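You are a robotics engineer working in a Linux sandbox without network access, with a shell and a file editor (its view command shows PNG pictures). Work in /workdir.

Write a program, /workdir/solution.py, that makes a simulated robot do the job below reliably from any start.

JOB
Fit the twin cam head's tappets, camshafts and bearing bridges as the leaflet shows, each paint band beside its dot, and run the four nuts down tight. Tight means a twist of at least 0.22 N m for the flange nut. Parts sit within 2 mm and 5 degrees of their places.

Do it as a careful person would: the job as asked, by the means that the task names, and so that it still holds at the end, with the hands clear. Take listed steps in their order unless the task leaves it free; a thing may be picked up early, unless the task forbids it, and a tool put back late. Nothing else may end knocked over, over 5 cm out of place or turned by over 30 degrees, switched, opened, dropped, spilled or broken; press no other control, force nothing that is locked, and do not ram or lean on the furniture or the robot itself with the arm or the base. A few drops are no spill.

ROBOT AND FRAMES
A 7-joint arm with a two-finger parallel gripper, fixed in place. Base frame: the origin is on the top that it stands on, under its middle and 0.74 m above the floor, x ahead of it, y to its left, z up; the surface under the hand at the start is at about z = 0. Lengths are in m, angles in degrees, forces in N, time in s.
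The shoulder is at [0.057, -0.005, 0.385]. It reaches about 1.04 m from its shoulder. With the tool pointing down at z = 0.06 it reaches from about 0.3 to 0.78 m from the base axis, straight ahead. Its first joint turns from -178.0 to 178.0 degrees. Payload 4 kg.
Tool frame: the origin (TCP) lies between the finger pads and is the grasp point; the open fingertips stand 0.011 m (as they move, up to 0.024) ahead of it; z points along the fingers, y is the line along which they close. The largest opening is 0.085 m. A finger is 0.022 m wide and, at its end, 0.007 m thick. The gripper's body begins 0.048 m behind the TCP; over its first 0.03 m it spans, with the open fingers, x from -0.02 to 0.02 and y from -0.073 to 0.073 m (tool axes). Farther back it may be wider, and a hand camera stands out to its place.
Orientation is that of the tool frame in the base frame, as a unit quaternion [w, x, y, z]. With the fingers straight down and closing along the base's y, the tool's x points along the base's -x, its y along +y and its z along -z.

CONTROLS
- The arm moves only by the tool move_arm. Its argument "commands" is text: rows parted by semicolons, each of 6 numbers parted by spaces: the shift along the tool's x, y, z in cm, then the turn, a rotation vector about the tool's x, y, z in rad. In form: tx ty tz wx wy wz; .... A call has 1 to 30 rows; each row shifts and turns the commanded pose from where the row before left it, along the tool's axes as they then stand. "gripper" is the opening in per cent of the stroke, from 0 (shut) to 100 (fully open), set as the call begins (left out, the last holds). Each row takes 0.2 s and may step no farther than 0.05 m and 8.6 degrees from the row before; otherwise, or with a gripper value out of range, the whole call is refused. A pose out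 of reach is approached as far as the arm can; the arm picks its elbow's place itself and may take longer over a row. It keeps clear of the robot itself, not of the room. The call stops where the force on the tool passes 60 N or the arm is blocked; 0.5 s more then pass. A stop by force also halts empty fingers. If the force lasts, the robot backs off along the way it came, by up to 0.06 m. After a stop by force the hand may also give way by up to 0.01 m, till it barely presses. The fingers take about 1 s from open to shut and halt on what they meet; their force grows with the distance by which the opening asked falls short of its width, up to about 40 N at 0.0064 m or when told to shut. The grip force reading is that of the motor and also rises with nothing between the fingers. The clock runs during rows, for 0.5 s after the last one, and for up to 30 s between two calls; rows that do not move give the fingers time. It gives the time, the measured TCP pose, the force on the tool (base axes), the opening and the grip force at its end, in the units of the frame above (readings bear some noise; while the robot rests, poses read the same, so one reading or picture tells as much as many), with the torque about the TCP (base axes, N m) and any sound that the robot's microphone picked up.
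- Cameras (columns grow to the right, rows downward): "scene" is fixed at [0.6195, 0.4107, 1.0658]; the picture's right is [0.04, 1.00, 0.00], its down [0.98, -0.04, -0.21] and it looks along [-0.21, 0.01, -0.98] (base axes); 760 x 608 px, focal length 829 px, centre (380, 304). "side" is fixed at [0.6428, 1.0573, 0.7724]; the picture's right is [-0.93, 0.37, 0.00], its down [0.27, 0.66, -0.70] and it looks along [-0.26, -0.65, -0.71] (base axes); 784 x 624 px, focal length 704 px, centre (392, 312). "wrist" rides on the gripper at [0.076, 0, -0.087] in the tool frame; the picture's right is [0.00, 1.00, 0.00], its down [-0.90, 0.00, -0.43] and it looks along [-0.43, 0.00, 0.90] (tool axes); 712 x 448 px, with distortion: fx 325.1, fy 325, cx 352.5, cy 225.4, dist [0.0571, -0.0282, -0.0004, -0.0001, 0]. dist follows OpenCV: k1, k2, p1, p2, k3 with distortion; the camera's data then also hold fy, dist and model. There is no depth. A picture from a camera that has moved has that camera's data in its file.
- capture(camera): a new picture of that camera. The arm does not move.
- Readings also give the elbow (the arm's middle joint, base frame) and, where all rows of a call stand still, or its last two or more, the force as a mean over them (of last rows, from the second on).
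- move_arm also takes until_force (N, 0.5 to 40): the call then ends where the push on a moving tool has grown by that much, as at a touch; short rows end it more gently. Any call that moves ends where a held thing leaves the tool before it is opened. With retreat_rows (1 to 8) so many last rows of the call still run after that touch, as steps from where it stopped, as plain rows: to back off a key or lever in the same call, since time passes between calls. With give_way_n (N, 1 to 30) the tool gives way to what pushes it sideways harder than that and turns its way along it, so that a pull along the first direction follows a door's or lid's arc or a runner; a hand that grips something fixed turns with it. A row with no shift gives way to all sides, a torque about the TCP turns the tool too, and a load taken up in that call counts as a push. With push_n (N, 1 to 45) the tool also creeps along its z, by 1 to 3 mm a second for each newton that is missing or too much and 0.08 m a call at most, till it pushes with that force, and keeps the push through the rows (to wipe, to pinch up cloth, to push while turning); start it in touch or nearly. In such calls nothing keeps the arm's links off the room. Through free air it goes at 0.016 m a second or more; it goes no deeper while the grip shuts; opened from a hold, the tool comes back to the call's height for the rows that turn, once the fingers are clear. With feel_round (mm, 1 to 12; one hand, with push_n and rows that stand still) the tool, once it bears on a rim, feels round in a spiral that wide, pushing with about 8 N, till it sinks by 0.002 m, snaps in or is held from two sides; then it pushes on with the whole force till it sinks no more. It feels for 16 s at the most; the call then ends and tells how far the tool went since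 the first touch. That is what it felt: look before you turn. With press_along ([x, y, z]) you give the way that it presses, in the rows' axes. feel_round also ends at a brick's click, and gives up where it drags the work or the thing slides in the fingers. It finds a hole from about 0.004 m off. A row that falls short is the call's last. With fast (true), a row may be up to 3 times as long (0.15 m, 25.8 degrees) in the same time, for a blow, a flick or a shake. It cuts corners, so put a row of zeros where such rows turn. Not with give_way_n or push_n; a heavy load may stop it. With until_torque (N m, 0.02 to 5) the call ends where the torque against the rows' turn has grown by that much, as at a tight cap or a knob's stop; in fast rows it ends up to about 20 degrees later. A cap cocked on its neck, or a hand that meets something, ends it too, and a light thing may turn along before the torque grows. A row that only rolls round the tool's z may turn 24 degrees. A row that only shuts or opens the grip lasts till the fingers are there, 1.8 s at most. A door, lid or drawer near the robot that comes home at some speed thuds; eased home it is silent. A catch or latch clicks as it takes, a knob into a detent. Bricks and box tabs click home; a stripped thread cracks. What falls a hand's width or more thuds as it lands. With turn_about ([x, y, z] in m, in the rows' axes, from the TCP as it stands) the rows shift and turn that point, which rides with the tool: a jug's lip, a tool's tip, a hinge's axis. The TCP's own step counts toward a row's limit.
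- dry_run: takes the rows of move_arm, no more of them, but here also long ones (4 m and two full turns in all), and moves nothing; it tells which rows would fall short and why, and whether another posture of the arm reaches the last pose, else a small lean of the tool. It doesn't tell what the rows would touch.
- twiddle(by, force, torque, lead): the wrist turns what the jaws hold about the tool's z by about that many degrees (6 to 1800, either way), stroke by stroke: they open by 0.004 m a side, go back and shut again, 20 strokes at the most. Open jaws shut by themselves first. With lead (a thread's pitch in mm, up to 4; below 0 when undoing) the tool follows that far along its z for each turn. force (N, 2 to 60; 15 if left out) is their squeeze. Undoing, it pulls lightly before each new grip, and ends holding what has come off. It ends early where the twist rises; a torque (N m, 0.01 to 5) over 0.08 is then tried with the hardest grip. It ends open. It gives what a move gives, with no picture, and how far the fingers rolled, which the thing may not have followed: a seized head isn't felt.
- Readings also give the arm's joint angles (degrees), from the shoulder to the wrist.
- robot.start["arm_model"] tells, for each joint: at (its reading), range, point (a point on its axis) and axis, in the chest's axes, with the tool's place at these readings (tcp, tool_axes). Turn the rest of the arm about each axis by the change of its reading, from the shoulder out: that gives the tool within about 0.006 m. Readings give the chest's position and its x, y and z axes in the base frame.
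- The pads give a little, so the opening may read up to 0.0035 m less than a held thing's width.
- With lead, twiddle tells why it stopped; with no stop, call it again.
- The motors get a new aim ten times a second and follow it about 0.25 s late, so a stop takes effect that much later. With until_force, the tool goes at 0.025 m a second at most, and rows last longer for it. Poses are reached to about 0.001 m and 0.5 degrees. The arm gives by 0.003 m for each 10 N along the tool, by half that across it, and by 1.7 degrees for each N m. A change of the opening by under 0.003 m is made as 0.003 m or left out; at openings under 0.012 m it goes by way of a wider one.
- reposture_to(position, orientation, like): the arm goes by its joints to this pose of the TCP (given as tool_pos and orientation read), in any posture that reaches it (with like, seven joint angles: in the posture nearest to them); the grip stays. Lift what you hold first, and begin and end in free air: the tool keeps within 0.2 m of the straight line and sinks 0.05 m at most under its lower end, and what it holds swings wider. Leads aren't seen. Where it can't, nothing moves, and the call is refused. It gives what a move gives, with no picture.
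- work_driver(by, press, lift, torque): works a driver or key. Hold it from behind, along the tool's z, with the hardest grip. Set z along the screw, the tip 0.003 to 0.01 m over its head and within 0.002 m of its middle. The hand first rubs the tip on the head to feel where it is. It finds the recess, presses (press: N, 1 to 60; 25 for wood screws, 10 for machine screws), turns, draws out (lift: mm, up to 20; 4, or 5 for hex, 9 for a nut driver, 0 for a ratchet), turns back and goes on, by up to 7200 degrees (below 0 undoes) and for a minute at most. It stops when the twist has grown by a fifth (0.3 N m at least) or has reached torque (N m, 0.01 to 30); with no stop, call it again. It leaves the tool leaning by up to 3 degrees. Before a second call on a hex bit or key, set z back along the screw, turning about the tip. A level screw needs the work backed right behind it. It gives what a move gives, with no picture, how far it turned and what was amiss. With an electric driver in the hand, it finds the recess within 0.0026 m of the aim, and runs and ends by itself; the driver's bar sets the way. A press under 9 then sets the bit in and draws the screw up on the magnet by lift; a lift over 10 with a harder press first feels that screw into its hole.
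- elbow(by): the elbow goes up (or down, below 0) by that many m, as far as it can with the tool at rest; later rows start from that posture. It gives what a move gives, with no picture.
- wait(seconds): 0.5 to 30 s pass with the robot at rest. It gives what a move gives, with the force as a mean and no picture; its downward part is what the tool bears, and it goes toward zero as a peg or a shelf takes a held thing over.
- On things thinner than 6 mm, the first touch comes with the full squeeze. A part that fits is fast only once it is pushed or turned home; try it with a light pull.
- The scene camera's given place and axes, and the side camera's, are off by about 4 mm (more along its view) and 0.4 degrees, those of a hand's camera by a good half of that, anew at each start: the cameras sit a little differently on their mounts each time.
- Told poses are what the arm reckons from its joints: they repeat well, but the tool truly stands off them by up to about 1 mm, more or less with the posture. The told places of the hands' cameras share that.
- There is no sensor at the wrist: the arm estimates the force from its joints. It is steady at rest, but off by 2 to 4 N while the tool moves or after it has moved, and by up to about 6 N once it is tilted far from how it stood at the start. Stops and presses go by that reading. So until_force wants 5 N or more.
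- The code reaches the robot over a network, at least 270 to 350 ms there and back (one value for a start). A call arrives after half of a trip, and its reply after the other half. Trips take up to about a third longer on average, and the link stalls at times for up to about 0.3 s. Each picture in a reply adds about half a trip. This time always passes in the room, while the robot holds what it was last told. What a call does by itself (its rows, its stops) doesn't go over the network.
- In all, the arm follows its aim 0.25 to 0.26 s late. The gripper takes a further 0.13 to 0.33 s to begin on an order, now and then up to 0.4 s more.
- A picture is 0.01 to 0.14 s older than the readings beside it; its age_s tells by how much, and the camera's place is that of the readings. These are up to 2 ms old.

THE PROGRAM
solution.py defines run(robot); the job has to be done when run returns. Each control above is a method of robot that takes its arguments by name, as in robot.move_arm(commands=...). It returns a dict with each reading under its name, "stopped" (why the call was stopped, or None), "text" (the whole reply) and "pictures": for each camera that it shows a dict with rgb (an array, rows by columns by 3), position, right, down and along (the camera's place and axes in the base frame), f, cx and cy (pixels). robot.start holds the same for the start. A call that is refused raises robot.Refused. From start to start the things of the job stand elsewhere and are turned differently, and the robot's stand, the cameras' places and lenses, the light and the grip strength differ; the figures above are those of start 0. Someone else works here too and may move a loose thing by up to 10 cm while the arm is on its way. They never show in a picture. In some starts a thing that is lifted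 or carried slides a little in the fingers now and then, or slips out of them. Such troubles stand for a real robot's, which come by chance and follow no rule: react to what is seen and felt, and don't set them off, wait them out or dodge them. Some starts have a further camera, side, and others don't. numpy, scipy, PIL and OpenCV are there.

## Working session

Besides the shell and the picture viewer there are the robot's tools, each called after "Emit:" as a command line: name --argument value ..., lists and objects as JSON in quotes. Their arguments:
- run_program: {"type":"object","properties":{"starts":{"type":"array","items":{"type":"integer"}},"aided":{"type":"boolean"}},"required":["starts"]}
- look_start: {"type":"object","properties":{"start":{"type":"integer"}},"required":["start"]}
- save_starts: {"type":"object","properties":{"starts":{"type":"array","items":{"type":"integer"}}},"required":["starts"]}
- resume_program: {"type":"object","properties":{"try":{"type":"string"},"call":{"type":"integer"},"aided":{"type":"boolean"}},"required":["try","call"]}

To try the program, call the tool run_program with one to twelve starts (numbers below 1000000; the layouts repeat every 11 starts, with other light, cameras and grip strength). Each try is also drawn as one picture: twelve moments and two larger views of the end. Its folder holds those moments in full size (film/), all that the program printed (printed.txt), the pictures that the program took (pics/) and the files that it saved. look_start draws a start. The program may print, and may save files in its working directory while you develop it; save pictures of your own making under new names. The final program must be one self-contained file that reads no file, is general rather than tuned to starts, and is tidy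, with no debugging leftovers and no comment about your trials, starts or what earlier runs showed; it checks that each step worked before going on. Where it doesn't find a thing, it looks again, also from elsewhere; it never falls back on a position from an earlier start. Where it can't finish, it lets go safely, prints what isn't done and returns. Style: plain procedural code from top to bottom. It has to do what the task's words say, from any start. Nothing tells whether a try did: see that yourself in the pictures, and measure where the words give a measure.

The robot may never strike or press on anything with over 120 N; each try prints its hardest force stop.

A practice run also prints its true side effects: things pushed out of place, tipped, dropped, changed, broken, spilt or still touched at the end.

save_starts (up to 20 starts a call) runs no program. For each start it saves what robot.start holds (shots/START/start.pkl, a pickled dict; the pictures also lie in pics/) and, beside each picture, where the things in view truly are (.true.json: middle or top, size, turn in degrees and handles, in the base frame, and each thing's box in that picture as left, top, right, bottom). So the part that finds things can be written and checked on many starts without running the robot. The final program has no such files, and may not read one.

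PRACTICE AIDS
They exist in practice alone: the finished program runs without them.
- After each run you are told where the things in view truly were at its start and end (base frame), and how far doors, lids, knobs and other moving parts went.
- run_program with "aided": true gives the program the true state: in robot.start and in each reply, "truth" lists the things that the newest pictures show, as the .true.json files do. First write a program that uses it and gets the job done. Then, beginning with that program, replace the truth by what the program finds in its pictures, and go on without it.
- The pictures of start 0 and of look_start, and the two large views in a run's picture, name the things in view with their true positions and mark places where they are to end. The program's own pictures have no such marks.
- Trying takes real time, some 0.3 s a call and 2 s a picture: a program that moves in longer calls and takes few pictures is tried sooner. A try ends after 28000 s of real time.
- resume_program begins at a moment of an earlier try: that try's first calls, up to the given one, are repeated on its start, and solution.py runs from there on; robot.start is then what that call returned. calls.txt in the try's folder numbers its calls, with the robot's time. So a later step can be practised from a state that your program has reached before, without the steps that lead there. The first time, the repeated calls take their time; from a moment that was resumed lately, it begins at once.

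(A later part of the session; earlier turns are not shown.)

```bash
cd /workdir && sed -n 1,420p src/p3.py
```

```text
# ---------------------------------------------------------------- finding things

def viewpoint(target, distance, roll, sight=15 * DEG):
    """A pose in reach from which the hand camera sees the target at this angle to the fingers."""
    for lean in sorted(np.arange(-24, 60, 4) * DEG, key=abs):
        axes = attitude(heading(target - SHOULDER) + roll, lean * vec(np.cos(roll), -np.sin(roll)))
        pose = target - axes @ (CAMERA + distance * vec(-np.sin(sight), 0, np.cos(sight))), axes
        if in_reach(pose) and in_reach(aloft(pose)):
            break
    return drawn_in(pose)


def look_at(target, distance, roll=None):
    if roll is None:
        roll = np.clip(wrist_roll(), -140 * DEG, 140 * DEG)
    travel(aloft(viewpoint(target, distance, roll)))
    return snapshot()


def head_spots():
    """Where to look for the head, and from how far: high enough to clear the easel where it is a guess."""
    if world.head:
        yield world.head[0], 0.28
    seen = head_in(snapshot('scene'), vec(0.3, 0.2, 0), 0.65)
    if seen:
        yield seen[0], 0.28
    travel(at_height(arm.aim, 0.37))
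    for angle in (40, 0, 80, -40):
        yield 0.45 * spin(angle * DEG)[:, 0], 0.42


def find_head():
    """Look for the head where it was, then where the fixed camera has it, then everywhere."""
    for spot, distance in head_spots():
        for roll in (None, 0.0):
            cam = look_at(vec(*spot[:2], FACE), distance, roll)
            seen = head_in(cam, spot, 0.8 * distance)
            if seen:
                world.head = seen
                return True
    return False


def track_head(cam):
    """Update the head's pose from a picture. Tells whether it showed about where it was."""
    for free, spans in ((freedom(x=0.0004, y=0.0004, yaw=0.1 * DEG), (0.002, 0.0015, 0.0012)),
                        (FLAT, (0.005, 0.003, 0.002, 0.0012))):
        seen = fit('head', world.head, [cam], free, spans)
        if seen.count > 35 and seen.share > 0.6:
            world.head = seen.pose
            return True
    return False


def learn_camera():
    """Measure how the hand camera sits on its mount, and its colour cast, from three views of the head."""
    for _ in range(3):
        if not find_head():
            return False
        first = 1 if wrist_roll() > 0 else -1
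        cams = [look_at(world.head[0] + FACE * UP, 0.21, first * roll * DEG) for roll in (120, 0, -120)]
        mount = world.mount
        world.head = calibrate(world.head, cams)
        checks = [fit('head', world.head, [cam]) for cam in cams]
        if all(check.share > 0.65 and norm(check.shift[:3]) < 0.001 for check in checks):
            metal = np.nanmean([mean_colour(cam, around(world.head[0] + FACE * UP, 0.012)) for cam in cams], 0)
            world.balance = (metal.mean() / metal).astype(np.float32)
            return True
        world.mount = mount
    return False


def find_trays():
    """Note where the trays stand. One that the fixed camera misses is sought across the head from the other."""
    flat, places = plan_view(snapshot('scene'), vec(0.3, 0.15, TRAY_FLOOR), 0.8, 0.004)
    green, blue = (tray_in([flat], places, colour) for colour in ('green', 'blue'))
    middle = world.head[0]
    way = green[0][0] - middle if green else middle - blue[0][0] if blue else 0.3 * unit(np.cross(middle, UP))
    world.trays = {'green': middle + way, 'blue': blue[0][0] if blue else middle - way}
    across = unit(np.cross(world.trays['green'] - world.trays['blue'], UP))
    world.front = across * np.sign(across @ middle)


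def tour_of(stops):
    """Views of each stop, a spot, a distance and the kinds sought there, with the picture laid along the row both ways."""
    row = heading(world.trays['green'] - world.trays['blue'])
    return [(vec(*spot[:2], 0.02), distance, kinds, wrap(row - heading(spot - SHOULDER) + side * np.pi / 2))
            for side in (-1, 1) for spot, distance, kinds in stops[::side]]


def plan_tour():
    """The views that take in both trays and the table round the head."""
    green, blue = ((spot, 0.33, [kind for kind, part in PARTS.items() if part.tray == colour])
                   for colour, spot in world.trays.items())
    world.tour = tour_of([green, (world.head[0], 0.44, []), blue])


def wanted(kind):
    return sum(other == kind for other, _ in world.todo)


def survey(tour):
    """Take the views of a tour, and note the driver and the upright parts that are still wanted. Returns the pictures."""
    cams, found, driver = [], [], []
    set_jaws(STROKE)
    for spot, distance, kinds, roll in tour:
        cams.append(look_at(spot, distance, np.clip(roll, -150 * DEG, 150 * DEG)))
        cam = without(cams[-1], head_boxes())
        for kind in filter(wanted, kinds):
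            found += parts_in(cam, kind, vec(*spot[:2], PARTS[kind].rest), 0.2)
        driver = driver or driver_in(cam, spot, 0.22)
    world.loose, world.driver = [], driver or world.driver
    for thing in sorted(found, key=lambda thing: -thing.match):
        if all(norm(thing.pose[0] - other.pose[0]) > 0.014 for other in world.loose):
            world.loose.append(thing)
            world.homes.setdefault(thing.kind, thing.pose)
    return cams


def loose(kind):
    return [thing for thing in world.loose if thing.kind == kind]


def forget(thing):
    world.loose = [other for other in world.loose if other is not thing]


def loose_boxes():
    return [part for thing in world.loose for part in part_boxes(thing.kind, thing.pose)] + world.driver


# ---------------------------------------------------------------- finding a part that has strayed

def map_table(cams):
    """Note the table's free room, the trays, and the easel, which slopes up on the robot's side of the row."""
    flats, (places, *_) = zip(*[plan_view(without(cam, head_boxes()), world.head[0], 0.6, CELL) for cam in cams + world.before])
    now = flats[:len(cams)]
    behind = (places - world.trays['green']) @ world.front < -0.11
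    easel = opened(behind & ~opened(bare_in(flats, places), 9), 15)
    slope = places + np.minimum(depth_in(easel, CELL) / 0.55, 0.26)[..., None] * UP
    world.easel = slope[::2, ::2][easel[::2, ::2]]
    world.pans = [pan for pan in (tray_in(now, places, colour) for colour in ('green', 'blue')) if pan]
    world.places, world.room = places, depth_in(bare_in(now, places), CELL)


def plausible(spot):
    """Whether a part may have come to lie here: not far from the row of trays, in reach, and not on the easel."""
    one, other = world.trays.values()
    along, across = (spot - (one + other) / 2) @ np.c_[unit(other - one), world.front]
    easel = ((norm((world.easel - spot)[:, :2]) < 0.01) & (world.easel[:, 2] > 0.04)).any()
    return (abs(along) < norm(other - one) / 2 + 0.25 and abs(across) < 0.26 and (spot - SHOULDER) @ world.front > 0.1
            and 0.2 < norm((spot - SHOULDER)[:2]) < 0.84 and not easel)


def suspects(kind, cams, near):
    """Where the pictures seem to show a stray part of this kind, likeliest first."""
    shape, head = PARTS[kind].shape, world.head
    fitted = [part for other, place in world.fitted if other == kind for part in part_boxes(kind, compose(head, place))]
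    cams = [without(cam, loose_boxes() + fitted) for cam in cams]
    beside = [without(cam, head_boxes()) for cam in cams]
    low, high = {'camshaft': ((0.02, 0.035, 0.05, 0.065), (0.08, 0.095, 0.11, 0.125)),
                 'tappet': ((0.012,), (0.074,))}.get(shape, ((0.012,), (0.07, 0.09, 0.11)))
    patches = [(score, spot, views) for views, heights, half in ((beside, low, 0.65), (cams, high, 0.15)) for z in heights
               for score, spot in patches_of(kind, views, head[0] + z * UP, half)
               if plausible(spot) and (shape == 'camshaft' or (level_at(spot) > TRAY_RIM) == (z > FACE))]
    turns = [axes for axes in attitudes(kind) if shape in ('camshaft', 'tappet') or np.abs(axes[2]).max() > 0.98]
    spots, guesses = [], []
    for score, spot, views in sorted(patches, key=lambda patch: 0.15 * norm((patch[1] - near)[:2]) - patch[0]):
        if len(spots) < 6 and all(norm(spot - other) > 0.03 for other in spots):
            views = [cam for cam in views if np.isfinite(mean_colour(cam, around(spot, 0.01))).all()]
            guess = lying_at(kind, spot, sorted(views, key=lambda cam: norm(eye_of(cam)[0] - spot))[:3], turns)
            spots.append(spot)
            guesses.append((guess.score + 2 * score, middle_of(kind, guess.pose)))
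    return [spot for score, spot in sorted(guesses, key=lambda guess: -guess[0])[:3] if score > 0.9]


def close_views(kind, spot):
    """Pictures of a spot from four sides, each from as near as there is room for."""
    boxes, cams = loose_boxes() + head_boxes(), []
    points = np.vstack([surface_points(boxes), world.easel])
    ring = around(spot + 0.004 * UP, 0.005, 6)
    distances = (0.16, 0.19, 0.22, 0.26) if PARTS[kind].shape in ('tappet', 'nut') else (0.25, 0.3)
    set_jaws(STROKE)
    for roll in vec(135, 45, -45, -135) * (DEG if wrist_roll() > 0 else -DEG):
        for tool in (viewpoint(spot, distance, roll, sight * DEG) for sight in (32, 15) for distance in distances):
            seen = not hidden(compose(tool, arm.camera)[0], spot[None] + 0.004 * UP, boxes)[0]
            if seen and clearance(tool, STROKE, points) > 0.015:
                if not travel(aloft(tool)) or move(tool, until_force=12):
                    if arm.stopped:
                        return cams
                    break
                cam = snapshot()
                cams.append(without(cam, [part for part in boxes if hidden(eye_of(cam)[0], ring, [part]).any()]))
                break
    return cams


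def stances_of(kind):
    """The attitudes in which a part can rest, each with the number of quarter turns that it then still needs."""
    shape = PARTS[kind].shape
    if shape == 'camshaft':
        return [(abs(roll) / 60, turned([roll * DEG, 0, 0])) for roll in range(-180, 180, 10)]
    side = 100 if shape == 'nut' else 90
    turns = [(0, (0, 0, 0)), (1, (0, side, 0)), (1, (0, -side, 0)), (2, (0, 180, 0))]
    turns += [(2, (90, 0, 0)), (2, (-90, 0, 0))] * (shape == 'bridge')
    return [(rank, turned(vec(*turn) * DEG)) for rank, turn in turns]


def at_rest(kind, pose):
    """The pose set flat on what is under the part, if it nearly is; of a round part that leans, with y level."""
    shape, middle, axes = PARTS[kind].shape, middle_of(kind, pose), pose[1]
    if shape in ('tappet', 'nut') and abs(axes[2, 2]) < np.cos(15 * DEG):
        axes = spin(heading(axes[:, 2])) @ turned([0, tilt_of(axes), 0])
    for _, stance in stances_of(kind) * (shape != 'camshaft'):
        off = np.cross(axes @ stance[2], UP)
        if axes[2] @ stance[2] > np.cos((6 if shape == 'bridge' else 15) * DEG):
            flat = turned(unit(off) * np.arcsin(norm(off))) @ axes
            flat = middle - middle_of(kind, (0 * UP, flat)), flat
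            over = lowest_of(kind, flat) - level_at(middle)
            if abs(over) < 0.003:
                return raised(flat, -over)
    return pose[0], axes


def inspect(kind, spot, expected=None):
    """Look at a stray part from close by and note how it lies. Tells whether there is one."""
    shape, cams = PARTS[kind].shape, close_views(kind, spot)
    if len(cams) < 2:
        return False
    best = expected and lying_at(kind, spot, cams, [expected[1]])
    if not (best and shape in ('bridge', 'camshaft') and best.edges > 0.5):
        other = lying_at(kind, spot, cams, attitudes(kind))
        best = best if best and best.score > other.score - 0.04 else other
        if best.edges < (0.5 if shape == 'tappet' else 0.46) or best.hue < 0:
            return False
    pose = right_way_round(kind, best.pose, cams)
    fitted = [compose(world.head, place)[0] for other, place in world.fitted if other == kind]
    if pose is None or any(norm(point - best.pose[0]) < 0.008 for point in fitted):
        return False
    world.loose.append(SimpleNamespace(kind=kind, pose=at_rest(kind, pose), stray=True))
    return True


def turns_up(kind, cams, known, near):
    """Inspect what a survey shows of this kind besides the known parts. Tells whether the search is over."""
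    fresh = [thing for thing in loose(kind) if all(norm(thing.pose[0] - old.pose[0]) > 0.004 for old in known)]
    for thing in fresh:
        forget(thing)
    found = [inspect(kind, middle_of(kind, thing.pose)) for thing in fresh if plausible(thing.pose[0])]
    return any(found) or len(loose(kind)) >= wanted(kind) or any(inspect(kind, spot) for spot in suspects(kind, cams, near))


def find_part(kind, near):
    """Search for a further part of this kind: from the usual views, which show what has changed, then from others."""
    if not find_head():
        return
    known, usual = loose(kind), survey(world.tour)
    for cam, before in zip(usual, world.before):
        cam.before = before
    map_table(usual)
    if not turns_up(kind, usual, known, near):
        find_trays()
        spots = [near] + [(2 * spot + world.head[0]) / 3 for spot in world.trays.values()]
        turns_up(kind, survey(tour_of([(spot, 0.3, PARTS) for spot in spots])), known, near)


# ---------------------------------------------------------------- planning

def opening(kind):
    return PARTS[kind].width + PARTS[kind].play


def grips_of(kind):
    """Poses of the tool in an upright part's own frame, each with the price of its lean and of a shallow hold."""
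    part = PARTS[kind]
    shaft = part.shape == 'camshaft'
    variants = product(range(-36, 37, 3), (0, np.pi), (0, 0.007)) if shaft else [(0, 0.0, 0)]
    for pitch, (roll, side, less) in product(np.arange(-24, 25, 3) * DEG, variants):
        roll *= DEG
        corner = (0.004 if kind == 'nut' else 0.011) * abs(np.sin(pitch)) + 0.017 * abs(np.sin(roll))
        axes, rolled = attitude(side, (pitch, 0)), turned([roll, 0, 0])
        depth = (part.bite - less - corner) / np.cos(roll)
        position = vec(0.008 * shaft, 0, -depth) - tip_length(part.width) * axes[:, 2]
        if depth > 0.003:
            yield (rolled @ position, rolled @ axes), 14 * np.hypot(pitch, roll) + 600 * less


def turns_of(pose, count):
    return [spun(pose, k * 2 * np.pi / count) for k in range(count)]


def workable(tool):
    """Whether the pose is in reach with the wrist on the work's side of the shoulder, away from the wall."""
    return in_reach(tool) and in_reach(aloft(tool)) and abs(roll_of(tool)) < 160 * DEG and wrist_of(tool) @ world.front > 0.1


def room_at(tool, gap, points):
    return min(clearance(raised(tool, up), gap, points) for up in (0, 0.012, 0.025))


def reachable(tool):
    """Whether the arm can go down to this pose. One that is close to a refused pose is not asked for again."""
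    if any(alike(tool, other, 0.006, 5 * DEG) for other in world.refused):
        return False
    if feasible(aloft(tool), raised(tool, -0.005)):
        return True
    world.refused.append(tool)
    return False


def balks_at(tool):
    """How often the hand has come to grief in about this pose."""
    return sum(alike(tool, other, 0.012, 25 * DEG) for other in world.balked)


def clutter_round(thing):
    points = surface_points(loose_boxes() + head_boxes())
    return np.vstack([points, world.easel]) if thing.stray else points


def upright(thing):
    axes = thing.pose[1]
    return abs(axes[2, 0]) < 3 * DEG and tilt_of(axes) < (25 if PARTS[thing.kind].shape == 'camshaft' else 3) * DEG


def plan_for(thing, place):
    """The cheapest way to take an upright thing and set it at the place on the head, or None."""
    kind, width = thing.kind, PARTS[thing.kind].width
    clutter, deck = clutter_round(thing), surface_points(deck_boxes(world.head))
    fingers, floor = corners_of(finger_boxes(ORIGIN, width)), level_at(thing.pose[0]) + 0.001
    symmetry = {'tappet': 24, 'nut': 6, 'bridge': 2, 'camshaft': 1}[PARTS[kind].shape]
    places = turns_of(place, 24 if kind == 'nut' else symmetry)
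    options, now = [], wrist_roll()
    for grip, price in grips_of(kind):
        takes = [(pose, compose(pose, grip)) for pose in turns_of(thing.pose, symmetry)]
        takes = [(pose, tool, roll_of(tool), price + 15 * balks_at(tool)) for pose, tool in takes
                 if workable(tool) and tool[0][2] + min(fingers @ tool[1][2]) > floor]
        puts = [(pose, raised(compose(world.head, compose(pose, grip)), PARTS[kind].short)) for pose in places if takes]
        for put, tool in puts:
            if workable(tool):
                view = max(put[0][:2] @ (tool[1][:, 0] @ world.head[1])[:2], 0.0)
                roll = roll_of(tool)
                options += [(cost + 25 * view + 0.5 * (abs(first - now) + abs(roll - first)),
                             grip, take, take_tool, put, tool) for take, take_tool, first, cost in takes]
    rooms = {}
    for least in (0.004, 0.002, 0.0005):
        for _, grip, take, take_tool, put, put_tool in sorted(options, key=lambda option: option[0]):
            ends = take_tool, put_tool
            for tool, gap, points in zip(ends, (opening(kind), width + RELEASE), (clutter, deck)):
                if id(tool) not in rooms:
                    rooms[id(tool)] = room_at(tool, gap, points)
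            if all(rooms[id(tool)] > least for tool in ends) and all(map(reachable, ends)):
                return SimpleNamespace(grip=grip, take=take, put=put)
    return None


def clasps_of(thing):
    """Where the jaws may close on a part as it lies: its pose, a frame in it whose y they close along, a width and a price.

    As a last resort a small part is taken across any level direction, though it may then shift in the jaws.
    """
    part, across = PARTS[thing.kind], turned([90 * DEG, 0, 0])
    middle = middle_of(thing.kind, ORIGIN)
    if part.shape == 'camshaft':
        return [(thing.pose, (vec(0.008, 0, 0), turned([roll * DEG, 0, 0])), part.width, 0) for roll in range(0, 180, 10)]
    if part.shape == 'bridge':
        clasps = [(thing.pose, (middle + vec(x, 0, 0), axes), width, 450 * abs(x)) for x in (0, -0.046, 0.046)
                  for axes, width in ((EYE, part.width), (across, part.height))]
    else:
        point, width = (-0.0074 * UP, FLANGE) if part.shape == 'nut' else (middle, part.width)
        clasps = [(pose, (point, EYE), width, 0) for pose in turns_of(thing.pose, 12)[:6]]
        clasps.append((thing.pose, (middle, across), part.height, 0))
        for _, axes in turns_of((middle, thing.pose[1].T), 24)[:12]:
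            span = (hull_of(thing.kind, ORIGIN) - middle) @ axes[:, 1]
            point = middle + axes @ vec(0, (span.max() + span.min()) / 2, 0.002)
            clasps.append((thing.pose, (point, axes), np.ptp(span), 40))
    return [clasp for clasp in clasps if abs(clasp[0][1][2] @ clasp[1][1][:, 1]) < 0.35]


def may_lean(ups):
    """Whether the hand may be held with each of these upward directions in its own frame; the camera is on its x side."""
    x, y, z = np.moveaxis(ups, -1, 0)
    return (z < -np.cos(52 * DEG)) & (x > -np.sin(42 * DEG)) & (np.abs(y) < np.sin(42 * DEG))


def turning_grips(thing):
    """Ways to take a part as it lies and let it go in another attitude, or so near to one that it tips into it."""
    kind, shape = thing.kind, PARTS[thing.kind].shape
    tipping = {'tappet': {0: 20, 1: 20}, 'nut': {0: 40, 1: 10}}.get(shape, {})
    ends = [(rank, miss * DEG, stance @ turned([0, miss * DEG, 0])) for rank, stance in stances_of(kind)
            for miss in range(-40, 41, 10) if abs(miss) <= tipping.get(rank, 0)]
    prices, ups, soles = map(np.array, zip(*[(25 * rank + 10 * abs(miss), axes[2], lowest_of(kind, (0 * UP, axes)))
                                             for rank, miss, axes in ends]))
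    floor = max(lowest_of(kind, thing.pose), level_at(middle_of(kind, thing.pose)) * (shape in ('tappet', 'nut'))) + 0.0012
    for pose, clasp, width, extra in clasps_of(thing):
        hand = corners_of(hand_boxes(ORIGIN, width))
        for axes in (clasp[1] @ attitude(side, (pitch * DEG, 0)) for side in (0, np.pi) for pitch in range(-180, 180, 10)):
            leans = tilt_of(-pose[1] @ axes) + np.arccos(np.clip(-ups @ axes[:, 2], -1, 1))
            for along, depth in PAD_SPOTS if may_lean(pose[1][2] @ axes) else []:
                grip = clasp[0] - axes @ vec(along, 0, tip_length(width) - depth), axes
                tool, corners = compose(pose, grip), grip[0] + hand @ axes.T
                drops = np.maximum(soles + 0.001 - (corners @ ups.T).min(0), 0)
                costs = prices + extra + 3 * leans + 1000 * drops + 200 * abs(along) + 0.02 / depth + 15 * balks_at(tool)
                fits = may_lean(ups @ axes) & (drops < (0.007 if tipping else 0.0005))
                if pose[0][2] + min(corners @ pose[1][2]) > floor:
                    for k in sorted(np.flatnonzero(fits), key=costs.__getitem__)[:3]:
                        yield SimpleNamespace(price=costs[k], pose=pose, grip=grip, tool=tool, width=width, rank=ends[k][0],
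                                              miss=ends[k][1], stance=((drops[k] - soles[k]) * UP, ends[k][2]))


def free_spots(near):
    """Places on the bare table, those first that leave the hand most room to lean either way."""
    places, room = world.places[::5, ::5].reshape(-1, 3), world.room[::5, ::5].ravel()
    merit = (np.minimum(room, 0.06) + 0.3 * np.minimum(norm(places - world.head[0]), 0.22)
             - 0.3 * np.abs(norm(places - SHOULDER * [1, 1, 0]) - 0.45) - 0.06 * norm(places - near))
    return [places[k] for k in np.argsort(-merit) if room[k] > 0.028][:24]
```

```bash
cd /workdir && sed -n 420,790p src/p3.py
```

```text
def on_bare_table(points):
    columns, rows = ((points - world.places[0, 0])[:, :2] / CELL).round().astype(int).T
    return (np.take(world.room, rows * len(world.room) + columns, mode='clip') > 0.012).all()


def can_go_on(kind, pose, points):
    """Whether the hand could lean over a part that rests like this as its next quarter turn needs."""
    x, _, z = pose[1].T
    side = x if abs(z[2]) > 0.7 or kind == 'bridge' and abs(x[2]) < 0.7 else z
    tools = [attitude(heading(way * side), (-way * 45 * DEG, 0)) for way in (-1, 1)]
    tools = [(middle_of(kind, pose) - 0.018 * axes[:, 2], axes) for axes in tools]
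    return any(workable(tool) and room_at(tool, opening(kind), points) > 0.006 and reachable(tool) for tool in tools)


def rests_for(kind, option, points):
    """Where there is room to set down a part that is gripped and turned as the option says: a camshaft on its cradles."""
    shaft = PARTS[kind].shape == 'camshaft'
    if shaft:
        rests = [(world.homes[kind][0], world.homes[kind][1] @ option.stance[1])] if kind in world.homes else []
    else:
        stance = option.stance[0] - middle_of(kind, (0 * UP, option.stance[1])) * [1, 1, 0], option.stance[1]
        rests = [compose(frame, stance) for spot in free_spots(option.pose[0]) for frame in turns_of((spot, EYE), 12)]
    for rest in rests:
        tool = compose(rest, option.grip)
        if (workable(tool) and room_at(tool, option.width + RELEASE, points) > (0.002 if shaft else 0.008)
                and (shaft or on_bare_table(hull_of(kind, rest)) and (not option.rank or can_go_on(kind, rest, points)))):
            yield rest


def plan_aside(thing):
    """The cheapest way to set a part down nearer to upright, or where it can be turned so. None if there is none."""
    points = clutter_round(thing)
    rims = [box((centre * [1, 1, 0], axes), *ranges, (TRAY_FLOOR, TRAY_RIM)) for (centre, axes), (x, y, _) in world.pans
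            for ranges in [((-x, x), (s * y, s * y)) for s in (-1, 1)] + [((s * x, s * x), (-y, y)) for s in (-1, 1)]]
    all_points, own = np.vstack([points, surface_points(rims)]), surface_points(part_boxes(thing.kind, thing.pose))
    options = [option for option in sorted(turning_grips(thing), key=lambda option: option.price) if workable(option.tool)]
    for least, play, obstacles in ((0.002, 0.012, all_points), (0.0005, 0.007, points)):
        obstacles = obstacles[norm(obstacles - thing.pose[0]) < 0.25]
        roomy = (option for option in options if clearance(option.tool, option.width + play, own) > 0
                 and room_at(option.tool, option.width + play, obstacles) > least)
        for option in islice(roomy, 1000 if PARTS[thing.kind].shape == 'camshaft' else 60):
            for rest in rests_for(thing.kind, option, all_points):
                if not reachable(option.tool):
                    break
                if reachable(compose(rest, option.grip)):
                    return SimpleNamespace(**vars(option), rest=rest, gap=option.width + play)
    return None


# ---------------------------------------------------------------- picking and placing

def holding():
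    return world.held is not None and arm.gap > world.width - 0.005


def grasp(kind, pose, tool, widths):
    """Lower the open jaws over a part and shut them. Tells whether they hold something within these widths."""
    gap = arm.gap
    if lower_to(tool) < 0.003:
        set_jaws(0)
        if widths[0] - 0.0025 < arm.gap < widths[1] + 0.0025:
            world.kind, world.width, world.held = kind, arm.gap, compose(inverse(arm.pose), pose)
            return True
        set_jaws(gap)
    world.balked.append(tool)
    return False


def pick(thing, plan):
    """Take an upright thing as planned. Tells whether it is in the hand."""
    kind, pose, cams = thing.kind, plan.take, []
    free = freedom(x=0.005, y=0.005, z=0.0005, yaw=0.05 * (PARTS[kind].shape != 'tappet'))
    if not travel(aloft(compose(pose, plan.grip))):
        return False
    for height in (0.028 + PARTS[kind].bite, 0.0):
        cams.append(snapshot())
        seen = fit(kind, pose, cams, free, (0.006, 0.003, 0.002, 0.0012))
        if convincing(seen, cams[-1]) and norm(seen.shift[:3]) < 0.008:
            pose = at_height(seen.pose, pose[0][2]) if abs(seen.shift[2]) < 0.002 else seen.pose
        elif not thing.stray:
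            return False
        if height and move(raised(compose(pose, plan.grip), height)):
            return False
    return grasp(kind, pose, compose(pose, plan.grip), [PARTS[kind].width] * 2)


def let_go():
    set_jaws(world.width + RELEASE)
    world.held = None
    move(raised(arm.aim, 0.04))


def set_down(tool):
    """Carry what is held to this pose of the tool and let go where it touches. Tells whether it was carried there."""
    if not travel(aloft(tool)) or not holding():
        return False
    hover_over(tool)
    lower_to(raised(tool, -0.004), 6)
    let_go()
    return True


def set_aside(thing):
    """Move a part that cannot be fitted as it lies. Returns the pose in which it was left, or None."""
    plan = plan_aside(thing)
    if not plan:
        world.balked.append(thing.pose)
        return None
    set_jaws(plan.gap)
    if not travel(aloft(plan.tool)):
        world.balked.append(plan.tool)
        return None
    hover_over(plan.tool)
    if grasp(thing.kind, plan.pose, plan.tool, (NUT_HEIGHT, plan.width)):
        if set_down(compose(plan.rest, inverse(world.held))):
            return compose(plan.rest, (0 * UP, turned([0, -plan.miss, 0])))
        if holding():
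            world.balked.append(plan.tool)
            set_down(plan.tool)
    return None


def measure_held(cam):
    """Update where the part sits in the fingers: a little to one side, or lower down if it has slid."""
    pose = compose(cam.tool, world.held)
    slid = ranked(world.kind, [pose], [cam], np.outer(np.arange(0, 0.016, 0.0005), -UP))[0].pose
    for guess, free in ((pose, freedom(x=0.002, y=0.0003, z=0.0005, pitch=0.005)), (slid, freedom(y=0.0003, z=0.002))):
        seen = fit(world.kind, guess, [cam], free, (0.002, 0.0015, 0.0012))
        if seen.count > 14 and seen.share > 0.7 and abs(seen.shift[0]) < 0.0013:
            world.held = compose(inverse(cam.tool), seen.pose)
            return


def tool_for(put):
    return compose(compose(world.head, put), inverse(world.held))


def insert(plan):
    """Lower the held part into its place on the head. Tells whether it went far enough to be let go."""
    part = PARTS[world.kind]
    for _ in range(3):
        if not travel(aloft(tool_for(plan.put))) or not holding():
            return False
        cam = snapshot()
        measure_held(cam)
        if not track_head(cam):
            if find_head():
                continue
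            return False
        if move(raised(tool_for(plan.put), part.entry + 0.016)) or not holding():
            return False
        if not track_head(snapshot()):
            continue
        seat = tool_for(plan.put)
        goal = at_height(seat, compose(plan.put, plan.grip)[0][2] + part.short)
        lower_to(raised(seat, part.entry + 0.005), 8)
        for push in (lambda: lower_to(goal, 8), lambda: lower_to(goal, 18), lambda: feel_in(goal)):
            if not holding():
                return False
            if push() < part.slack + max(seat[0][2] - goal[0][2], 0):
                return True
    return False


def height_over(kind, place):
    """How far a part stands above its place on the head, or None if it does not show there."""
    cam = snapshot()
    world.fitted.append((kind, place))
    track_head(cam)
    world.fitted.pop()
    seen = fit(kind, compose(world.head, place), [cam], freedom(x=0.0003, y=0.0003, z=0.005), (0.006, 0.003, 0.002, 0.0012))
    return seen.shift[2] if seen.count > 15 and seen.share > 0.55 else None


def press(kind, plan):
    """Press on a part's place with the shut fingers. Returns how far above that place they meet something."""
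    top, axes = compose(world.head, compose(plan.put, (0 * UP, plan.grip[1])))
    tips = corners_of(finger_boxes((0 * UP, axes), 0))
    tips = tips[tips[:, 2] < tips[:, 2].min() + 0.001].mean(0)
    tool = top + PARTS[kind].width / 2 * UP * (PARTS[kind].shape == 'camshaft') - tips, axes
    set_jaws(0)
    if not travel(aloft(tool)):
        return None
    hover_over(tool)
    over = lower_to(raised(tool, -0.008), 16) - 0.008
    move(raised(arm.aim, 0.04))
    return over


def seated(kind, plan):
    """Whether the part is seen at its place, or else felt there once it has been pressed down."""
    for measure in (lambda: height_over(kind, plan.put), lambda: press(kind, plan)):
        over = measure()
        if over is not None and -0.003 < over < 0.0016:
            return True
    return False


# ---------------------------------------------------------------- the nuts

def find_nut(guess):
    """Where the nut stands on its stud and how its flats are turned, or None."""
    cam = snapshot()
    turns = [spun(guess, yaw * DEG) for yaw in range(0, 60, 6)]
    guess = ranked('nut', turns, [cam], grid_of((0.009, 0.009, 0), (0.0005, 0.0005, 1)))[0].pose
    seen = fit('nut', guess, [cam], freedom(x=0.002, y=0.002, yaw=0.2), (0.0015, 0.0012, 0.001))
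    return seen.pose if seen.count > 20 and seen.share > 0.6 and looks_like('nut', seen.pose, cam) else None


def find_nut_again(place, height):
    """Find the head anew, which may have been dragged along, and look for the nut on its stud."""
    if not find_head():
        return None
    tool = grip_on(at_height(compose(world.head, place), height))
    travel(aloft(tool))
    move(raised(tool, 0.012))
    return find_nut(at_height(compose(world.head, place), height))


def grip_on(nut):
    """The tool's pose on two flats of the nut, with the wrist wound back for a stroke."""
    yaw = yaw_and_lean(arm.aim[1])[0] + ROLL - wrist_roll()
    yaw -= (yaw - heading(nut[1][:, 0])) % (60 * DEG)
    return nut[0] + UP * (tip_length(PARTS['nut'].width) - PARTS['nut'].bite), attitude(yaw)


def on_flats():
    return abs(arm.gap - 0.0129) < 0.0009


def stroke():
    """Turn the gripped nut as far as the wrist goes. Tells whether it resisted till its corners spread the jaws."""
    if roll_by(-ROLL - wrist_roll(), -0.001, until_torque=0.22):
        for _ in range(10):
            if on_flats() and wrist_roll() > -ROLL - 10 * DEG:
                roll_by(-4 * DEG, 0)
    return not on_flats() and arm.gap > PARTS['nut'].width


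def run_down(place):
    """Turn the nut down its stud, stroke by stroke, and tighten it. Tells whether it is tight; None if it is not there."""
    nut, deeper, tight = compose(world.head, place), 0.0, False
    set_jaws(opening('nut'))
    for _ in range(20):
        roll_by(roll_of(grip_on(nut)) - wrist_roll(), 0.005)
        nut = find_nut(nut) or find_nut_again(place, nut[0][2])
        if nut is None:
            return None
        move(raised(grip_on(nut), -deeper))
        set_jaws(0)
        if on_flats():
            before = wrist_roll()
            tight = stroke()
            angle = wrist_roll() - before
            nut = spun(at_height(nut, max(nut[0][2] + PITCH * angle / (2 * np.pi), NUT_TOP)), angle)
        if not tight and not on_flats():
            deeper += 0.0008 if arm.gap < PARTS['nut'].width else -0.0008
        set_jaws(opening('nut'))
        if tight:
            break
    move(raised(arm.aim, 0.035))
    return tight


# ---------------------------------------------------------------- the job

def steps():
    """The leaflet's steps: each part and its place on the head."""
    sides = ('inlet', CAM_LINE), ('exhaust', -CAM_LINE)
    for side, y in sides:
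        for x in BORES:
            yield side + ' tappet', (vec(x, y, TAPPET_TOP), EYE)
    for side, y in sides:
        yield side + ' camshaft', (vec(0, y, SADDLE), EYE)
    for x in (-PEDESTAL, PEDESTAL):
        yield 'bridge', (vec(x, 0, BRIDGE_TOP), spin(90 * DEG))
    for x in (-PEDESTAL, PEDESTAL):
        for y in (-STUD_LINE, STUD_LINE):
            yield 'nut', (vec(x, y, STUD_TOP - LEAD_IN + NUT_HEIGHT), EYE)


def next_part(kind):
    """Of the loose parts of this kind, one that has given least trouble: a stray first, else the nearest to the head."""
    return min(loose(kind), key=lambda thing: (sum(norm(tool[0] - thing.pose[0]) < 0.035 for tool in world.balked) // 2,
                                               not thing.stray, norm(thing.pose[0] - world.head[0])))


def deliver(kind, plan):
    """Fit the held part, or take it back if it will not go in. Tells whether that worked; None if the part is astray."""
    tool = arm.pose
    if insert(plan):
        let_go()
    elif holding():
        world.balked.append(tool)
        set_down(tool)
    world.held = None
    if norm((arm.pose[0] - compose(world.head, plan.put)[0])[:2]) > 0.03:
        return None
    return run_down(plan.put) if kind == 'nut' else seated(kind, plan) or None


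def fit_part(kind, place):
    """Fetch a part of this kind and fit it at its place. Tells whether that worked."""
    if not loose(kind):
        find_part(kind, world.trays[PARTS[kind].tray])
    for _ in range(14):
        if not loose(kind):
            break
        thing = next_part(kind)
        forget(thing)
        world.refused = []
        if abs(arm.gap - opening(kind)) > 0.002:
            set_jaws(opening(kind))
        near, plan = middle_of(kind, thing.pose), upright(thing) and plan_for(thing, place)
        if plan and pick(thing, plan):
            done = deliver(kind, plan)
            if done is not None:
                world.fitted.append((kind, at_height(plan.put, NUT_TOP) if kind == 'nut' else plan.put))
                return done
            near = arm.pose[0]
        elif not plan and world.places is not None:
            rest = set_aside(thing)
            if rest and inspect(kind, middle_of(kind, rest), rest):
                continue
            near = middle_of(kind, rest) if rest else arm.pose[0] if world.held else near
        world.held = None
        find_part(kind, near * [1, 1, 0])
    return False


def do_job():
    if not learn_camera():
        return
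    find_trays()
    plan_tour()
    shape = None
    while world.todo:
        kind, place = world.todo[0]
        if PARTS[kind].shape != shape:
            shape, world.before = PARTS[kind].shape, survey(world.tour)
        if not fit_part(kind, place):
            return
        world.todo.pop(0)


def run(robot):
    arm.robot, arm.bias = robot, np.zeros(3)
    take_reading(robot.start)
    camera = told_pose(robot.start['pictures']['wrist'])
    arm.camera = CAMERA, arm.pose[1].T @ camera[1]
    arm.bias = arm.pose[0] - compose(camera, inverse(arm.camera))[0]
    take_reading(robot.start)
    reset_aim()
    vars(world).update(todo=list(steps()), head=None, fitted=[], loose=[], driver=[], trays={}, pans=[], homes={},
                       front=None, tour=[], before=[], balked=[], refused=[], easel=np.zeros((0, 3)), places=None, room=None,
                       kind=None, width=0.0, held=None, mount=(np.zeros(3), EYE), balance=np.ones(3, np.float32))
    try:
        do_job()
    except robot.Refused as refusal:
        print('The robot refused a call: %s' % refusal)
    if holding():
        lower_to(at_height(arm.aim, 0.02))
        let_go()
    move(at_height(arm.aim, 0.25))
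    for kind, place in world.todo:
        print('Not done: the %s at x = %.0f mm, y = %.0f mm on the head.' % (kind, *1000 * place[0][:2]))
```

```bash
cd /workdir && sed -n 1,360p src/p2.py
```

```text
# ---------------------------------------------------------------- seeing

def told_pose(picture):
    u, _, v = np.linalg.svd(np.array([picture['right'], picture['down'], picture['along']], float).T)
    return vec(*picture['position']), u @ v


def camera_of(picture, on_hand):
    cam = SimpleNamespace(
        image=picture['rgb'].astype(np.float32), told=told_pose(picture),
        focus=vec(picture['f'], picture.get('fy', picture['f'])), centre=vec(picture['cx'], picture['cy']),
        dist=picture.get('dist', np.zeros(5)), on_hand=on_hand, tool=arm.pose, before=None)
    if on_hand:
        cam.image *= world.balance
        cam.image = masked(cam, gripper_boxes(arm.pose, arm.gap), 0.0015)
    return cam


def snapshot(name='wrist'):
    """A new picture. The hand camera's told place is also the steadiest reading of the tool's pose."""
    picture = arm.robot.capture(camera=name)['pictures'][name]
    if name == 'wrist':
        pose = compose(told_pose(picture), inverse(arm.camera))
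        arm.bias += 0.15 * (arm.pose[0] - pose[0])
        arm.pose = pose
        refine_aim()
    return camera_of(picture, name == 'wrist')


def eye_of(cam):
    return compose(cam.told, world.mount) if cam.on_hand else cam.told


def project(cam, points):
    position, axes = eye_of(cam)
    local = (points - position) @ axes
    x, y = np.moveaxis(local[..., :2] / np.maximum(local[..., 2:], 0.005), -1, 0)
    k1, k2, p1, p2, k3 = cam.dist
    r = np.minimum(x * x + y * y, 2.0)
    gain = 1 + r * (k1 + r * (k2 + r * k3))
    bent = np.stack([x * gain + 2 * p1 * x * y + p2 * (r + 2 * x * x),
                     y * gain + 2 * p2 * x * y + p1 * (r + 2 * y * y)], -1)
    return np.clip(bent * cam.focus + cam.centre, -5000, 5000)


def masked(cam, boxes, margin=0.001):
    """The camera's image with NaN wherever it shows one of the boxes."""
    mask = np.zeros(cam.image.shape[:2], np.uint8)
    for pose, half in boxes:
        outline = project(cam, corners_of([(pose, half + margin)]))
        cv2.fillConvexPoly(mask, cv2.convexHull(outline.round().astype(np.int32)), 1)
    return np.where(mask[..., None] > 0, np.float32('nan'), cam.image)


def without(cam, boxes):
    return SimpleNamespace(**{**vars(cam), 'image': masked(cam, boxes)})


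def sampled(image, pixels):
    if not pixels.size:
        return np.zeros((*pixels.shape[:-1], 3))
    grid = pixels.astype(np.float32).reshape(-1, pixels.shape[-2], 2)
    values = cv2.remap(image, grid, None, cv2.INTER_LINEAR, borderMode=cv2.BORDER_CONSTANT, borderValue=(np.nan,) * 3)
    return values.reshape(*pixels.shape[:-1], -1)


def colours(cam, points):
    return sampled(cam.image, project(cam, points))


def tinge(rgb, name):
    """How far the colours lean towards the named one, whatever their brightness."""
    r, g, b = np.moveaxis(rgb, -1, 0)
    lead = {'blue': np.minimum(b - r, 2.5 * (b - g)), 'red': r - np.maximum(g, b), 'green': g - np.maximum(r, 0.85 * b),
            'yellow': np.minimum(r, 1.15 * g) - b, 'brass': 3 * np.clip(g - (r + b) / 2, 0, np.maximum(r - b, 0)),
            'grey': rgb.min(-1) - rgb.max(-1), 'black': 60 + 0 * r}[name]
    return lead / (r + g + b + 30)


def mean_colour(cam, points):
    values = colours(cam, points)
    values = values[np.isfinite(values[:, 0])]
    return np.median(values, 0) if len(values) > len(points) / 3 else np.full(3, np.nan)


# An outline is an array of rows: a point, its normal, its tangent, and the colour step that is
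# expected along the normal (zeros where any step will do).
ANY, LIGHTER, BRASS = vec(0, 0, 0), vec(0.58, 0.58, 0.58), vec(0.85, 0.2, -0.5)
LESS = {'blue': vec(0.75, 0.1, -0.65), 'red': vec(-0.7, 0.55, 0.45)}


def contour(points, normals, tangents, step=ANY):
    return np.stack(np.broadcast_arrays(points, normals, tangents, step), 1)


def circle(centre, radius, count, step=ANY):
    normals = around(0 * UP, 1.0, count)
    return contour(centre + radius * normals, normals, np.cross(UP, normals), step)


def segment(a, b, count, step=ANY):
    tangent = unit(b - a)
    return contour(np.linspace(a, b, count), np.cross(tangent, UP), tangent, step)


def band_colour(kind):
    return 'blue' if kind.startswith('inlet') else 'red'


def is_fitted(x, y):
    return any(norm(place[0][:2] - (x, y)) < 0.002 for _, place in world.fitted)


def head_outline(eye):
    """The head's holes, dots, stud ends and flanks as they show from eye, in the head's frame."""
    pieces = [circle(vec(x, 0, FACE), 0.009, 24, LIGHTER) for x in (-0.0545, 0.0545)]
    for side, colour, bore in ((1, 'blue', 0.01425), (-1, 'red', 0.0122)):
        y = side * CAM_LINE
        pieces.append(circle(vec(-0.012, side * 0.052, FACE), 0.0054, 24, LESS[colour]))
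        pieces += [circle(vec(x, side * 0.052, FACE), 0.0044, 20, LIGHTER) for x in (-0.084, 0.084)]
        pieces += [circle(vec(x, y, TAPPET_TOP), bore - 0.0004, 24) if is_fitted(x, y)
                   else circle(vec(x, y, FACE), bore, 24, LIGHTER) for x in BORES]
        pieces += [circle(vec(x, side * STUD_LINE, STUD_TOP), 0.0039, 16) for x in (-PEDESTAL, PEDESTAL)]
        if side * eye[1] < 0.035:
            pieces.append(segment(vec(-0.09, side * 0.0625, FACE), vec(0.09, side * 0.0625, FACE), 24))
    return np.vstack(pieces)


def camshaft_outline(kind, eye):
    """The shaft's flanks and the band's ends as they show from eye, in the shaft's frame."""
    along, paint = vec(1, 0, 0), LESS[band_colour(kind)]
    facing = unit(eye * [0, 1, 1])
    flank = np.cross(facing, along)
    bulge = 0.01 ** 2 / norm(eye[1:])
    pieces = []
    for side in (-1, 1):
        for a, b, radius in ((0, 0.012, 0.0101), (0.015, 0.026, 0.01), (0.044, 0.065, 0.01), (0.096, 0.11, 0.011)):
            xs = np.arange(a + 0.001, b, 0.002 if radius == 0.01 else 0.001)
            axis = np.outer(np.r_[-xs, xs], along)
            pieces.append(contour(axis + side * radius * flank + bulge * facing, side * flank, along))
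        angles = np.linspace(-0.9, 0.9, 14)[:, None]
        radial = np.cos(angles) * facing + np.sin(angles) * flank
        pieces.append(contour(side * 0.013 * along + 0.01 * radial, side * along, np.cross(along, radial), paint))
    return np.vstack(pieces)


def hidden(eye, points, boxes):
    """Which of the points have one of the boxes between them and the eye."""
    rays = eye - points
    blocked = np.zeros(len(points), bool)
    for (centre, axes), half in boxes:
        start, way = (points + 0.002 * unit(rays) - centre) @ axes, rays @ axes + 1e-12
        one, other = (-half - start) / way, (half - start) / way
        blocked |= np.maximum(np.minimum(one, other).max(1), 0) < np.minimum(np.maximum(one, other).min(1), 1)
    return blocked


def stands_out(view, points, face):
    """Where a face with this normal shows. Bright steel that mirrors the table looks like the table."""
    rays = unit(view.eye - points)
    facing = np.sum(face * rays, 1)
    return (facing > view.dull) | (facing > 0) & ((2 * facing[:, None] * face - rays) @ view.up > 0)


def creases(view, points, tangents, *faces):
    """The points of an edge at which one of the faces that meet there stands out."""
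    across = np.cross(tangents, unit(view.eye - points))
    shown = np.any([stands_out(view, points, face) for face in faces], 0) if faces else True
    return contour(points, unit(across), tangents)[shown & (norm(across) > 0.3)]


def straight(view, a, b, *faces):
    return creases(view, np.linspace(a, b, 4 + int(norm(b - a) / 0.002))[1:-1], unit(b - a), *faces)


def rim(view, centre, radius, face, outer=1):
    """The edge of a round end, or with outer = 0 that of a hole in it."""
    radial = around(0 * UP, 1.0, 8 + int(2200 * radius))
    return creases(view, centre + radius * radial, np.cross(UP, radial), face, outer * radial)


def drum(view, radius, top, bottom):
    radial = around(0 * UP, 1.0, 120)
    shown = stands_out(view, radius * radial + (top + bottom) / 2 * UP, radial)
    return [rim(view, top * UP, radius, UP), rim(view, bottom * UP, radius, -UP)] + [
        straight(view, flank + top * UP, flank + bottom * UP) for flank in radius * radial[shown != np.roll(shown, 1)]]


def bridge_edges(view):
    pieces = []
    for along in (EYE[0], -EYE[0]):
        for face, z in ((UP, 0 * UP), (-UP, -0.018 * UP)):
            pieces.append(rim(view, STUD_LINE * along + z, 0.0042, face, 0))
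            for x in (0.056,) if face[2] > 0 else (0.056, 0.039, 0.017):
                ends = [x * along + z + side * 0.008 * EYE[1] for side in (-1, 1)]
                pieces.append(straight(view, *ends, face, along * (x > 0.05)))
        for side in (EYE[1], -EYE[1]):
            bends = [x * along + 0.008 * side + z * UP for x, z in
                     ((0, 0), (0.056, 0), (0.056, -0.018), (0.039, -0.018), (0.017, -0.018), (0, -0.018))]
            pieces += [straight(view, *bends[k:k + 2], side, face) for k, face in ((0, UP), (1, along), (2, -UP), (4, -UP))]
            radial = around(0 * UP, 1.0, 32)[1:16][:, [0, 2, 1]]
            arch = CAM_LINE * along + 0.008 * side - 0.018 * UP + 0.011 * radial
            pieces.append(creases(view, arch, np.cross(side, radial), side, -radial))
    return pieces


def nut_edges(view):
    corners, flats = around(0 * UP, 0.0075, 6), around(0 * UP, 1.0, 12)[1::2]
    hexagon = [rim(view, 0 * UP, 0.0042, UP, 0)]
    for k in range(6):
        a, b, foot = corners[k - 1], corners[k], -0.0066 * UP
        hexagon += [straight(view, a, b, UP, flats[k - 1]), straight(view, a + foot, b + foot, flats[k - 1]),
                    straight(view, b, b + foot, flats[k - 1], flats[k])]
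    flange = [rim(view, -0.0068 * UP, 0.0087, UP), rim(view, -NUT_HEIGHT * UP, 0.0087, -UP),
              rim(view, -NUT_HEIGHT * UP, 0.0042, -UP, 0)]
    pieces = []
    for rows, z, radius in ((np.vstack(hexagon), -0.0074, 0.009), (np.vstack(flange), -0.001, 0.0071)):
        share = (z - rows[:, 0, 2]) / (view.eye[2] - rows[:, 0, 2])
        crossing = rows[:, 0] + share[:, None] * (view.eye - rows[:, 0])
        pieces.append(rows[(share < 0) | (norm(crossing[:, :2]) > radius)])
    return pieces


def lobe_edges(view):
    """Each lobe is a base circle and a nose circle with straight flanks between them."""
    flank = np.cross(unit(view.eye * [0, 1, 1]), EYE[0])
    angles = np.r_[np.linspace(-60, 60, 9), [60] * 5, np.linspace(60, 300, 30), [300] * 5] * DEG
    shares = np.r_[[1] * 9, np.linspace(1, 0, 7)[1:-1], [0] * 30, np.linspace(0, 1, 7)[1:-1]][:, None]
    pieces = []
    for x in BORES:
        radial = np.sign(x) * np.c_[0 * angles, np.cos(angles), np.sin(angles)]
        profile = x * EYE[0] + 0.015 * radial + shares * (0.014 * np.sign(x) * EYE[1] - 0.007 * radial)
        shown = np.sum(radial * unit(view.eye - profile), 1) > 0.15
        for side, way in zip((-0.006 * EYE[0], 0.006 * EYE[0]), (flank, -flank)):
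            ridge = profile[np.argmax(profile @ way)]
            pieces += [straight(view, ridge - side, ridge + side),
                       creases(view, profile[shown] + side, np.cross(EYE[0], radial[shown]))]
    return pieces


def whole_outline(kind, eye, up):
    """A part's edges as they show from eye, however it lies; eye and up are given in its own frame."""
    shape = PARTS[kind].shape
    view = SimpleNamespace(eye=eye, up=up, dull={'exhaust tappet': 0.25, 'nut': 0.5}.get(kind, 1.0))
    if shape == 'tappet':
        return np.vstack(drum(view, PARTS[kind].width / 2 - 0.0001, 0, -0.024))
    if shape == 'bridge':
        return np.vstack(bridge_edges(view))
    if shape == 'camshaft':
        return np.vstack([camshaft_outline(kind, eye)] + lobe_edges(view))
    return np.vstack(nut_edges(view))


def outline_of(kind, pose, cam, whole=False):
    """The edges that the camera should see on a thing at this pose, in the base frame.

    Of an upright part these are only the plainest, unless the whole outline is asked for.
    """
    shape = 'head' if kind == 'head' else PARTS[kind].shape
    eye = compose(inverse(pose), eye_of(cam))[0]
    if whole:
        rows = whole_outline(kind, eye, pose[1][2])
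    elif shape == 'head':
        rows = head_outline(eye)
        boxes = deck_boxes(ORIGIN) + held_boxes(compose(inverse(pose), cam.tool))
        rows = rows[~hidden(eye, rows[:, 0], boxes)]
    elif shape == 'tappet':
        rows = circle(0 * UP, PARTS[kind].width / 2 - 0.0002, 48)
    elif shape == 'nut':
        corners, flange = around(0 * UP, 0.0075, 6), circle(-0.007 * UP, 0.0087, 36, -BRASS)
        rows = np.vstack([circle(0 * UP, 0.0042, 24, BRASS), flange[(flange[:, 1] @ unit(eye) > -0.1) & (pose[0][2] < 0.03)]] + [
            segment(0.85 * a + 0.15 * b, 0.15 * a + 0.85 * b, 6) for a, b in zip(corners, np.roll(corners, -1, 0))])
    elif shape == 'bridge':
        rows = np.vstack([piece for side in (-1, 1) for piece in (
            circle(vec(side * STUD_LINE, 0, 0), 0.0042, 24),
            segment(side * vec(-0.05, -0.008, 0), side * vec(0.05, -0.008, 0), 30))])
    else:
        rows = camshaft_outline(kind, eye)
    rows[:, :3] = rows[:, :3] @ pose[1].T
    rows[:, 0] += pose[0]
    return rows


def find_edges(cam, rows, span):
    """Search along each normal for its edge.

    Returns the points whose search lay in view, how far off their edges are (in pixels, NaN where
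    there is none), and by how many pixels a shift of the point along each axis would move the edge.
    """
    points, normals, tangents, steps = np.moveaxis(rows, 1, 0)
    rays = points - eye_of(cam)[0]
    across = unit(np.cross(tangents, rays))
    slope = np.sum(across * normals, 1)
    lever = across * (np.sign(slope) * cam.focus[0] / norm(rays))[:, None]
    offsets = np.linspace(-span, span, 21)
    pixels = np.abs(slope) * cam.focus[0] / norm(rays)
    values = colours(cam, points[:, None] + normals[:, None] * offsets[:, None])
    seen = np.isfinite(values).all((1, 2)) & (np.abs(slope) > 0.3)
    if not seen.any():
        return points[seen], np.zeros(0), lever[seen]
    values, steps, pixels = values[seen], steps[seen], pixels[seen]
    spacing = pixels * span / 10
    change = gaussian_filter1d(values, max(0.7 / np.median(spacing), 0.7), axis=1, order=1, mode='nearest')
    strength = np.where(norm(steps)[:, None] > 0, np.sum(change * steps[:, None], 2), norm(change))
    best = np.argmax(strength * (1 - 0.4 * (offsets / span) ** 2), 1)
    index = np.clip(best, 1, 19)
    before, peak, after = (strength[np.arange(len(index)), index + k] for k in (-1, 0, 1))
    place = index - 10 + np.clip(0.5 * (before - after) / np.minimum(before - 2 * peak + after, -1e-6), -2, 2)
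    found = (best > 1) & (best < 19) & (peak / spacing > 4)
    return points[seen], np.where(found, place * spacing, np.nan), lever[seen]


def robust_solve(matrix, misses, limit, prior, offset):
    """Least squares with Tukey's weights; prior and offset hold the unknowns near their first guess."""
    matrix, misses = matrix[np.isfinite(misses)], misses[np.isfinite(misses)]
    step = np.zeros(len(prior))
    for width in limit * vec(3, 2, 1.4, 1, 1):
        weights = np.maximum(1 - ((misses - matrix @ step) / width) ** 2, 0) ** 2
        normal = matrix.T @ (matrix * weights[:, None]) + np.diag(prior ** -2.0)
        step = np.linalg.solve(normal, matrix.T @ (weights * misses) - offset / prior ** 2)
    return step, np.linalg.inv(normal)


def freedom(x=0.0, y=0.0, z=0.0, roll=0.0, pitch=0.0, yaw=0.0):
    return np.maximum(vec(x, y, z, roll, pitch, yaw), 1e-7)


FLAT = freedom(x=0.01, y=0.01, yaw=0.1)


def fit(kind, pose, cams, free=FLAT, spans=(0.004, 0.002, 0.0012), frame=None, whole=False):
    """Pull a thing's outline onto the edges in the pictures, as far as free allows along frame's axes."""
    frame = pose[1] if frame is None else frame
    total = np.zeros(6)
    for span in spans:
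        found = [find_edges(cam, outline_of(kind, pose, cam, whole), span) for cam in cams]
        points, misses, levers = (np.concatenate(column) for column in zip(*found))
        matrix = np.c_[levers @ frame, np.cross(points - pose[0], levers) @ frame]
        step, spread = robust_solve(matrix, misses, max(600 * span, 1.2), free, total)
        pose = pose[0] + frame @ step[:3], turned(frame @ step[3:]) @ pose[1]
        total += step
    agree = np.abs(np.nan_to_num(misses, nan=9) - matrix @ step) < 1.0
    return SimpleNamespace(kind=kind, pose=pose, shift=total, spread=np.sqrt(np.diag(spread)), count=agree.sum(),
                           share=agree.sum() / max(len(agree), 1), match=edge_match(kind, pose, cams[-1]), stray=False)


def calibrate(head, cams):
    """Refine the hand camera's mounting and the head's pose together, from views turned differently."""
    prior = np.r_[0.01, 0.01, 0.1, 0.003, 0.003, 0.007, [0.4 * DEG] * 3]
    total = np.zeros(9)
    for span in (0.007, 0.005, 0.003, 0.002, 0.0015, 0.0012):
        rows, misses = [], []
        for cam in cams:
            points, miss, levers = find_edges(cam, outline_of('head', head, cam), span)
            eye, axes = eye_of(cam)
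            rows.append(np.c_[levers[:, :2], np.cross(points - head[0], levers)[:, 2],
                              -levers @ axes, -np.cross(points - eye, levers) @ axes])
            misses.append(miss)
```

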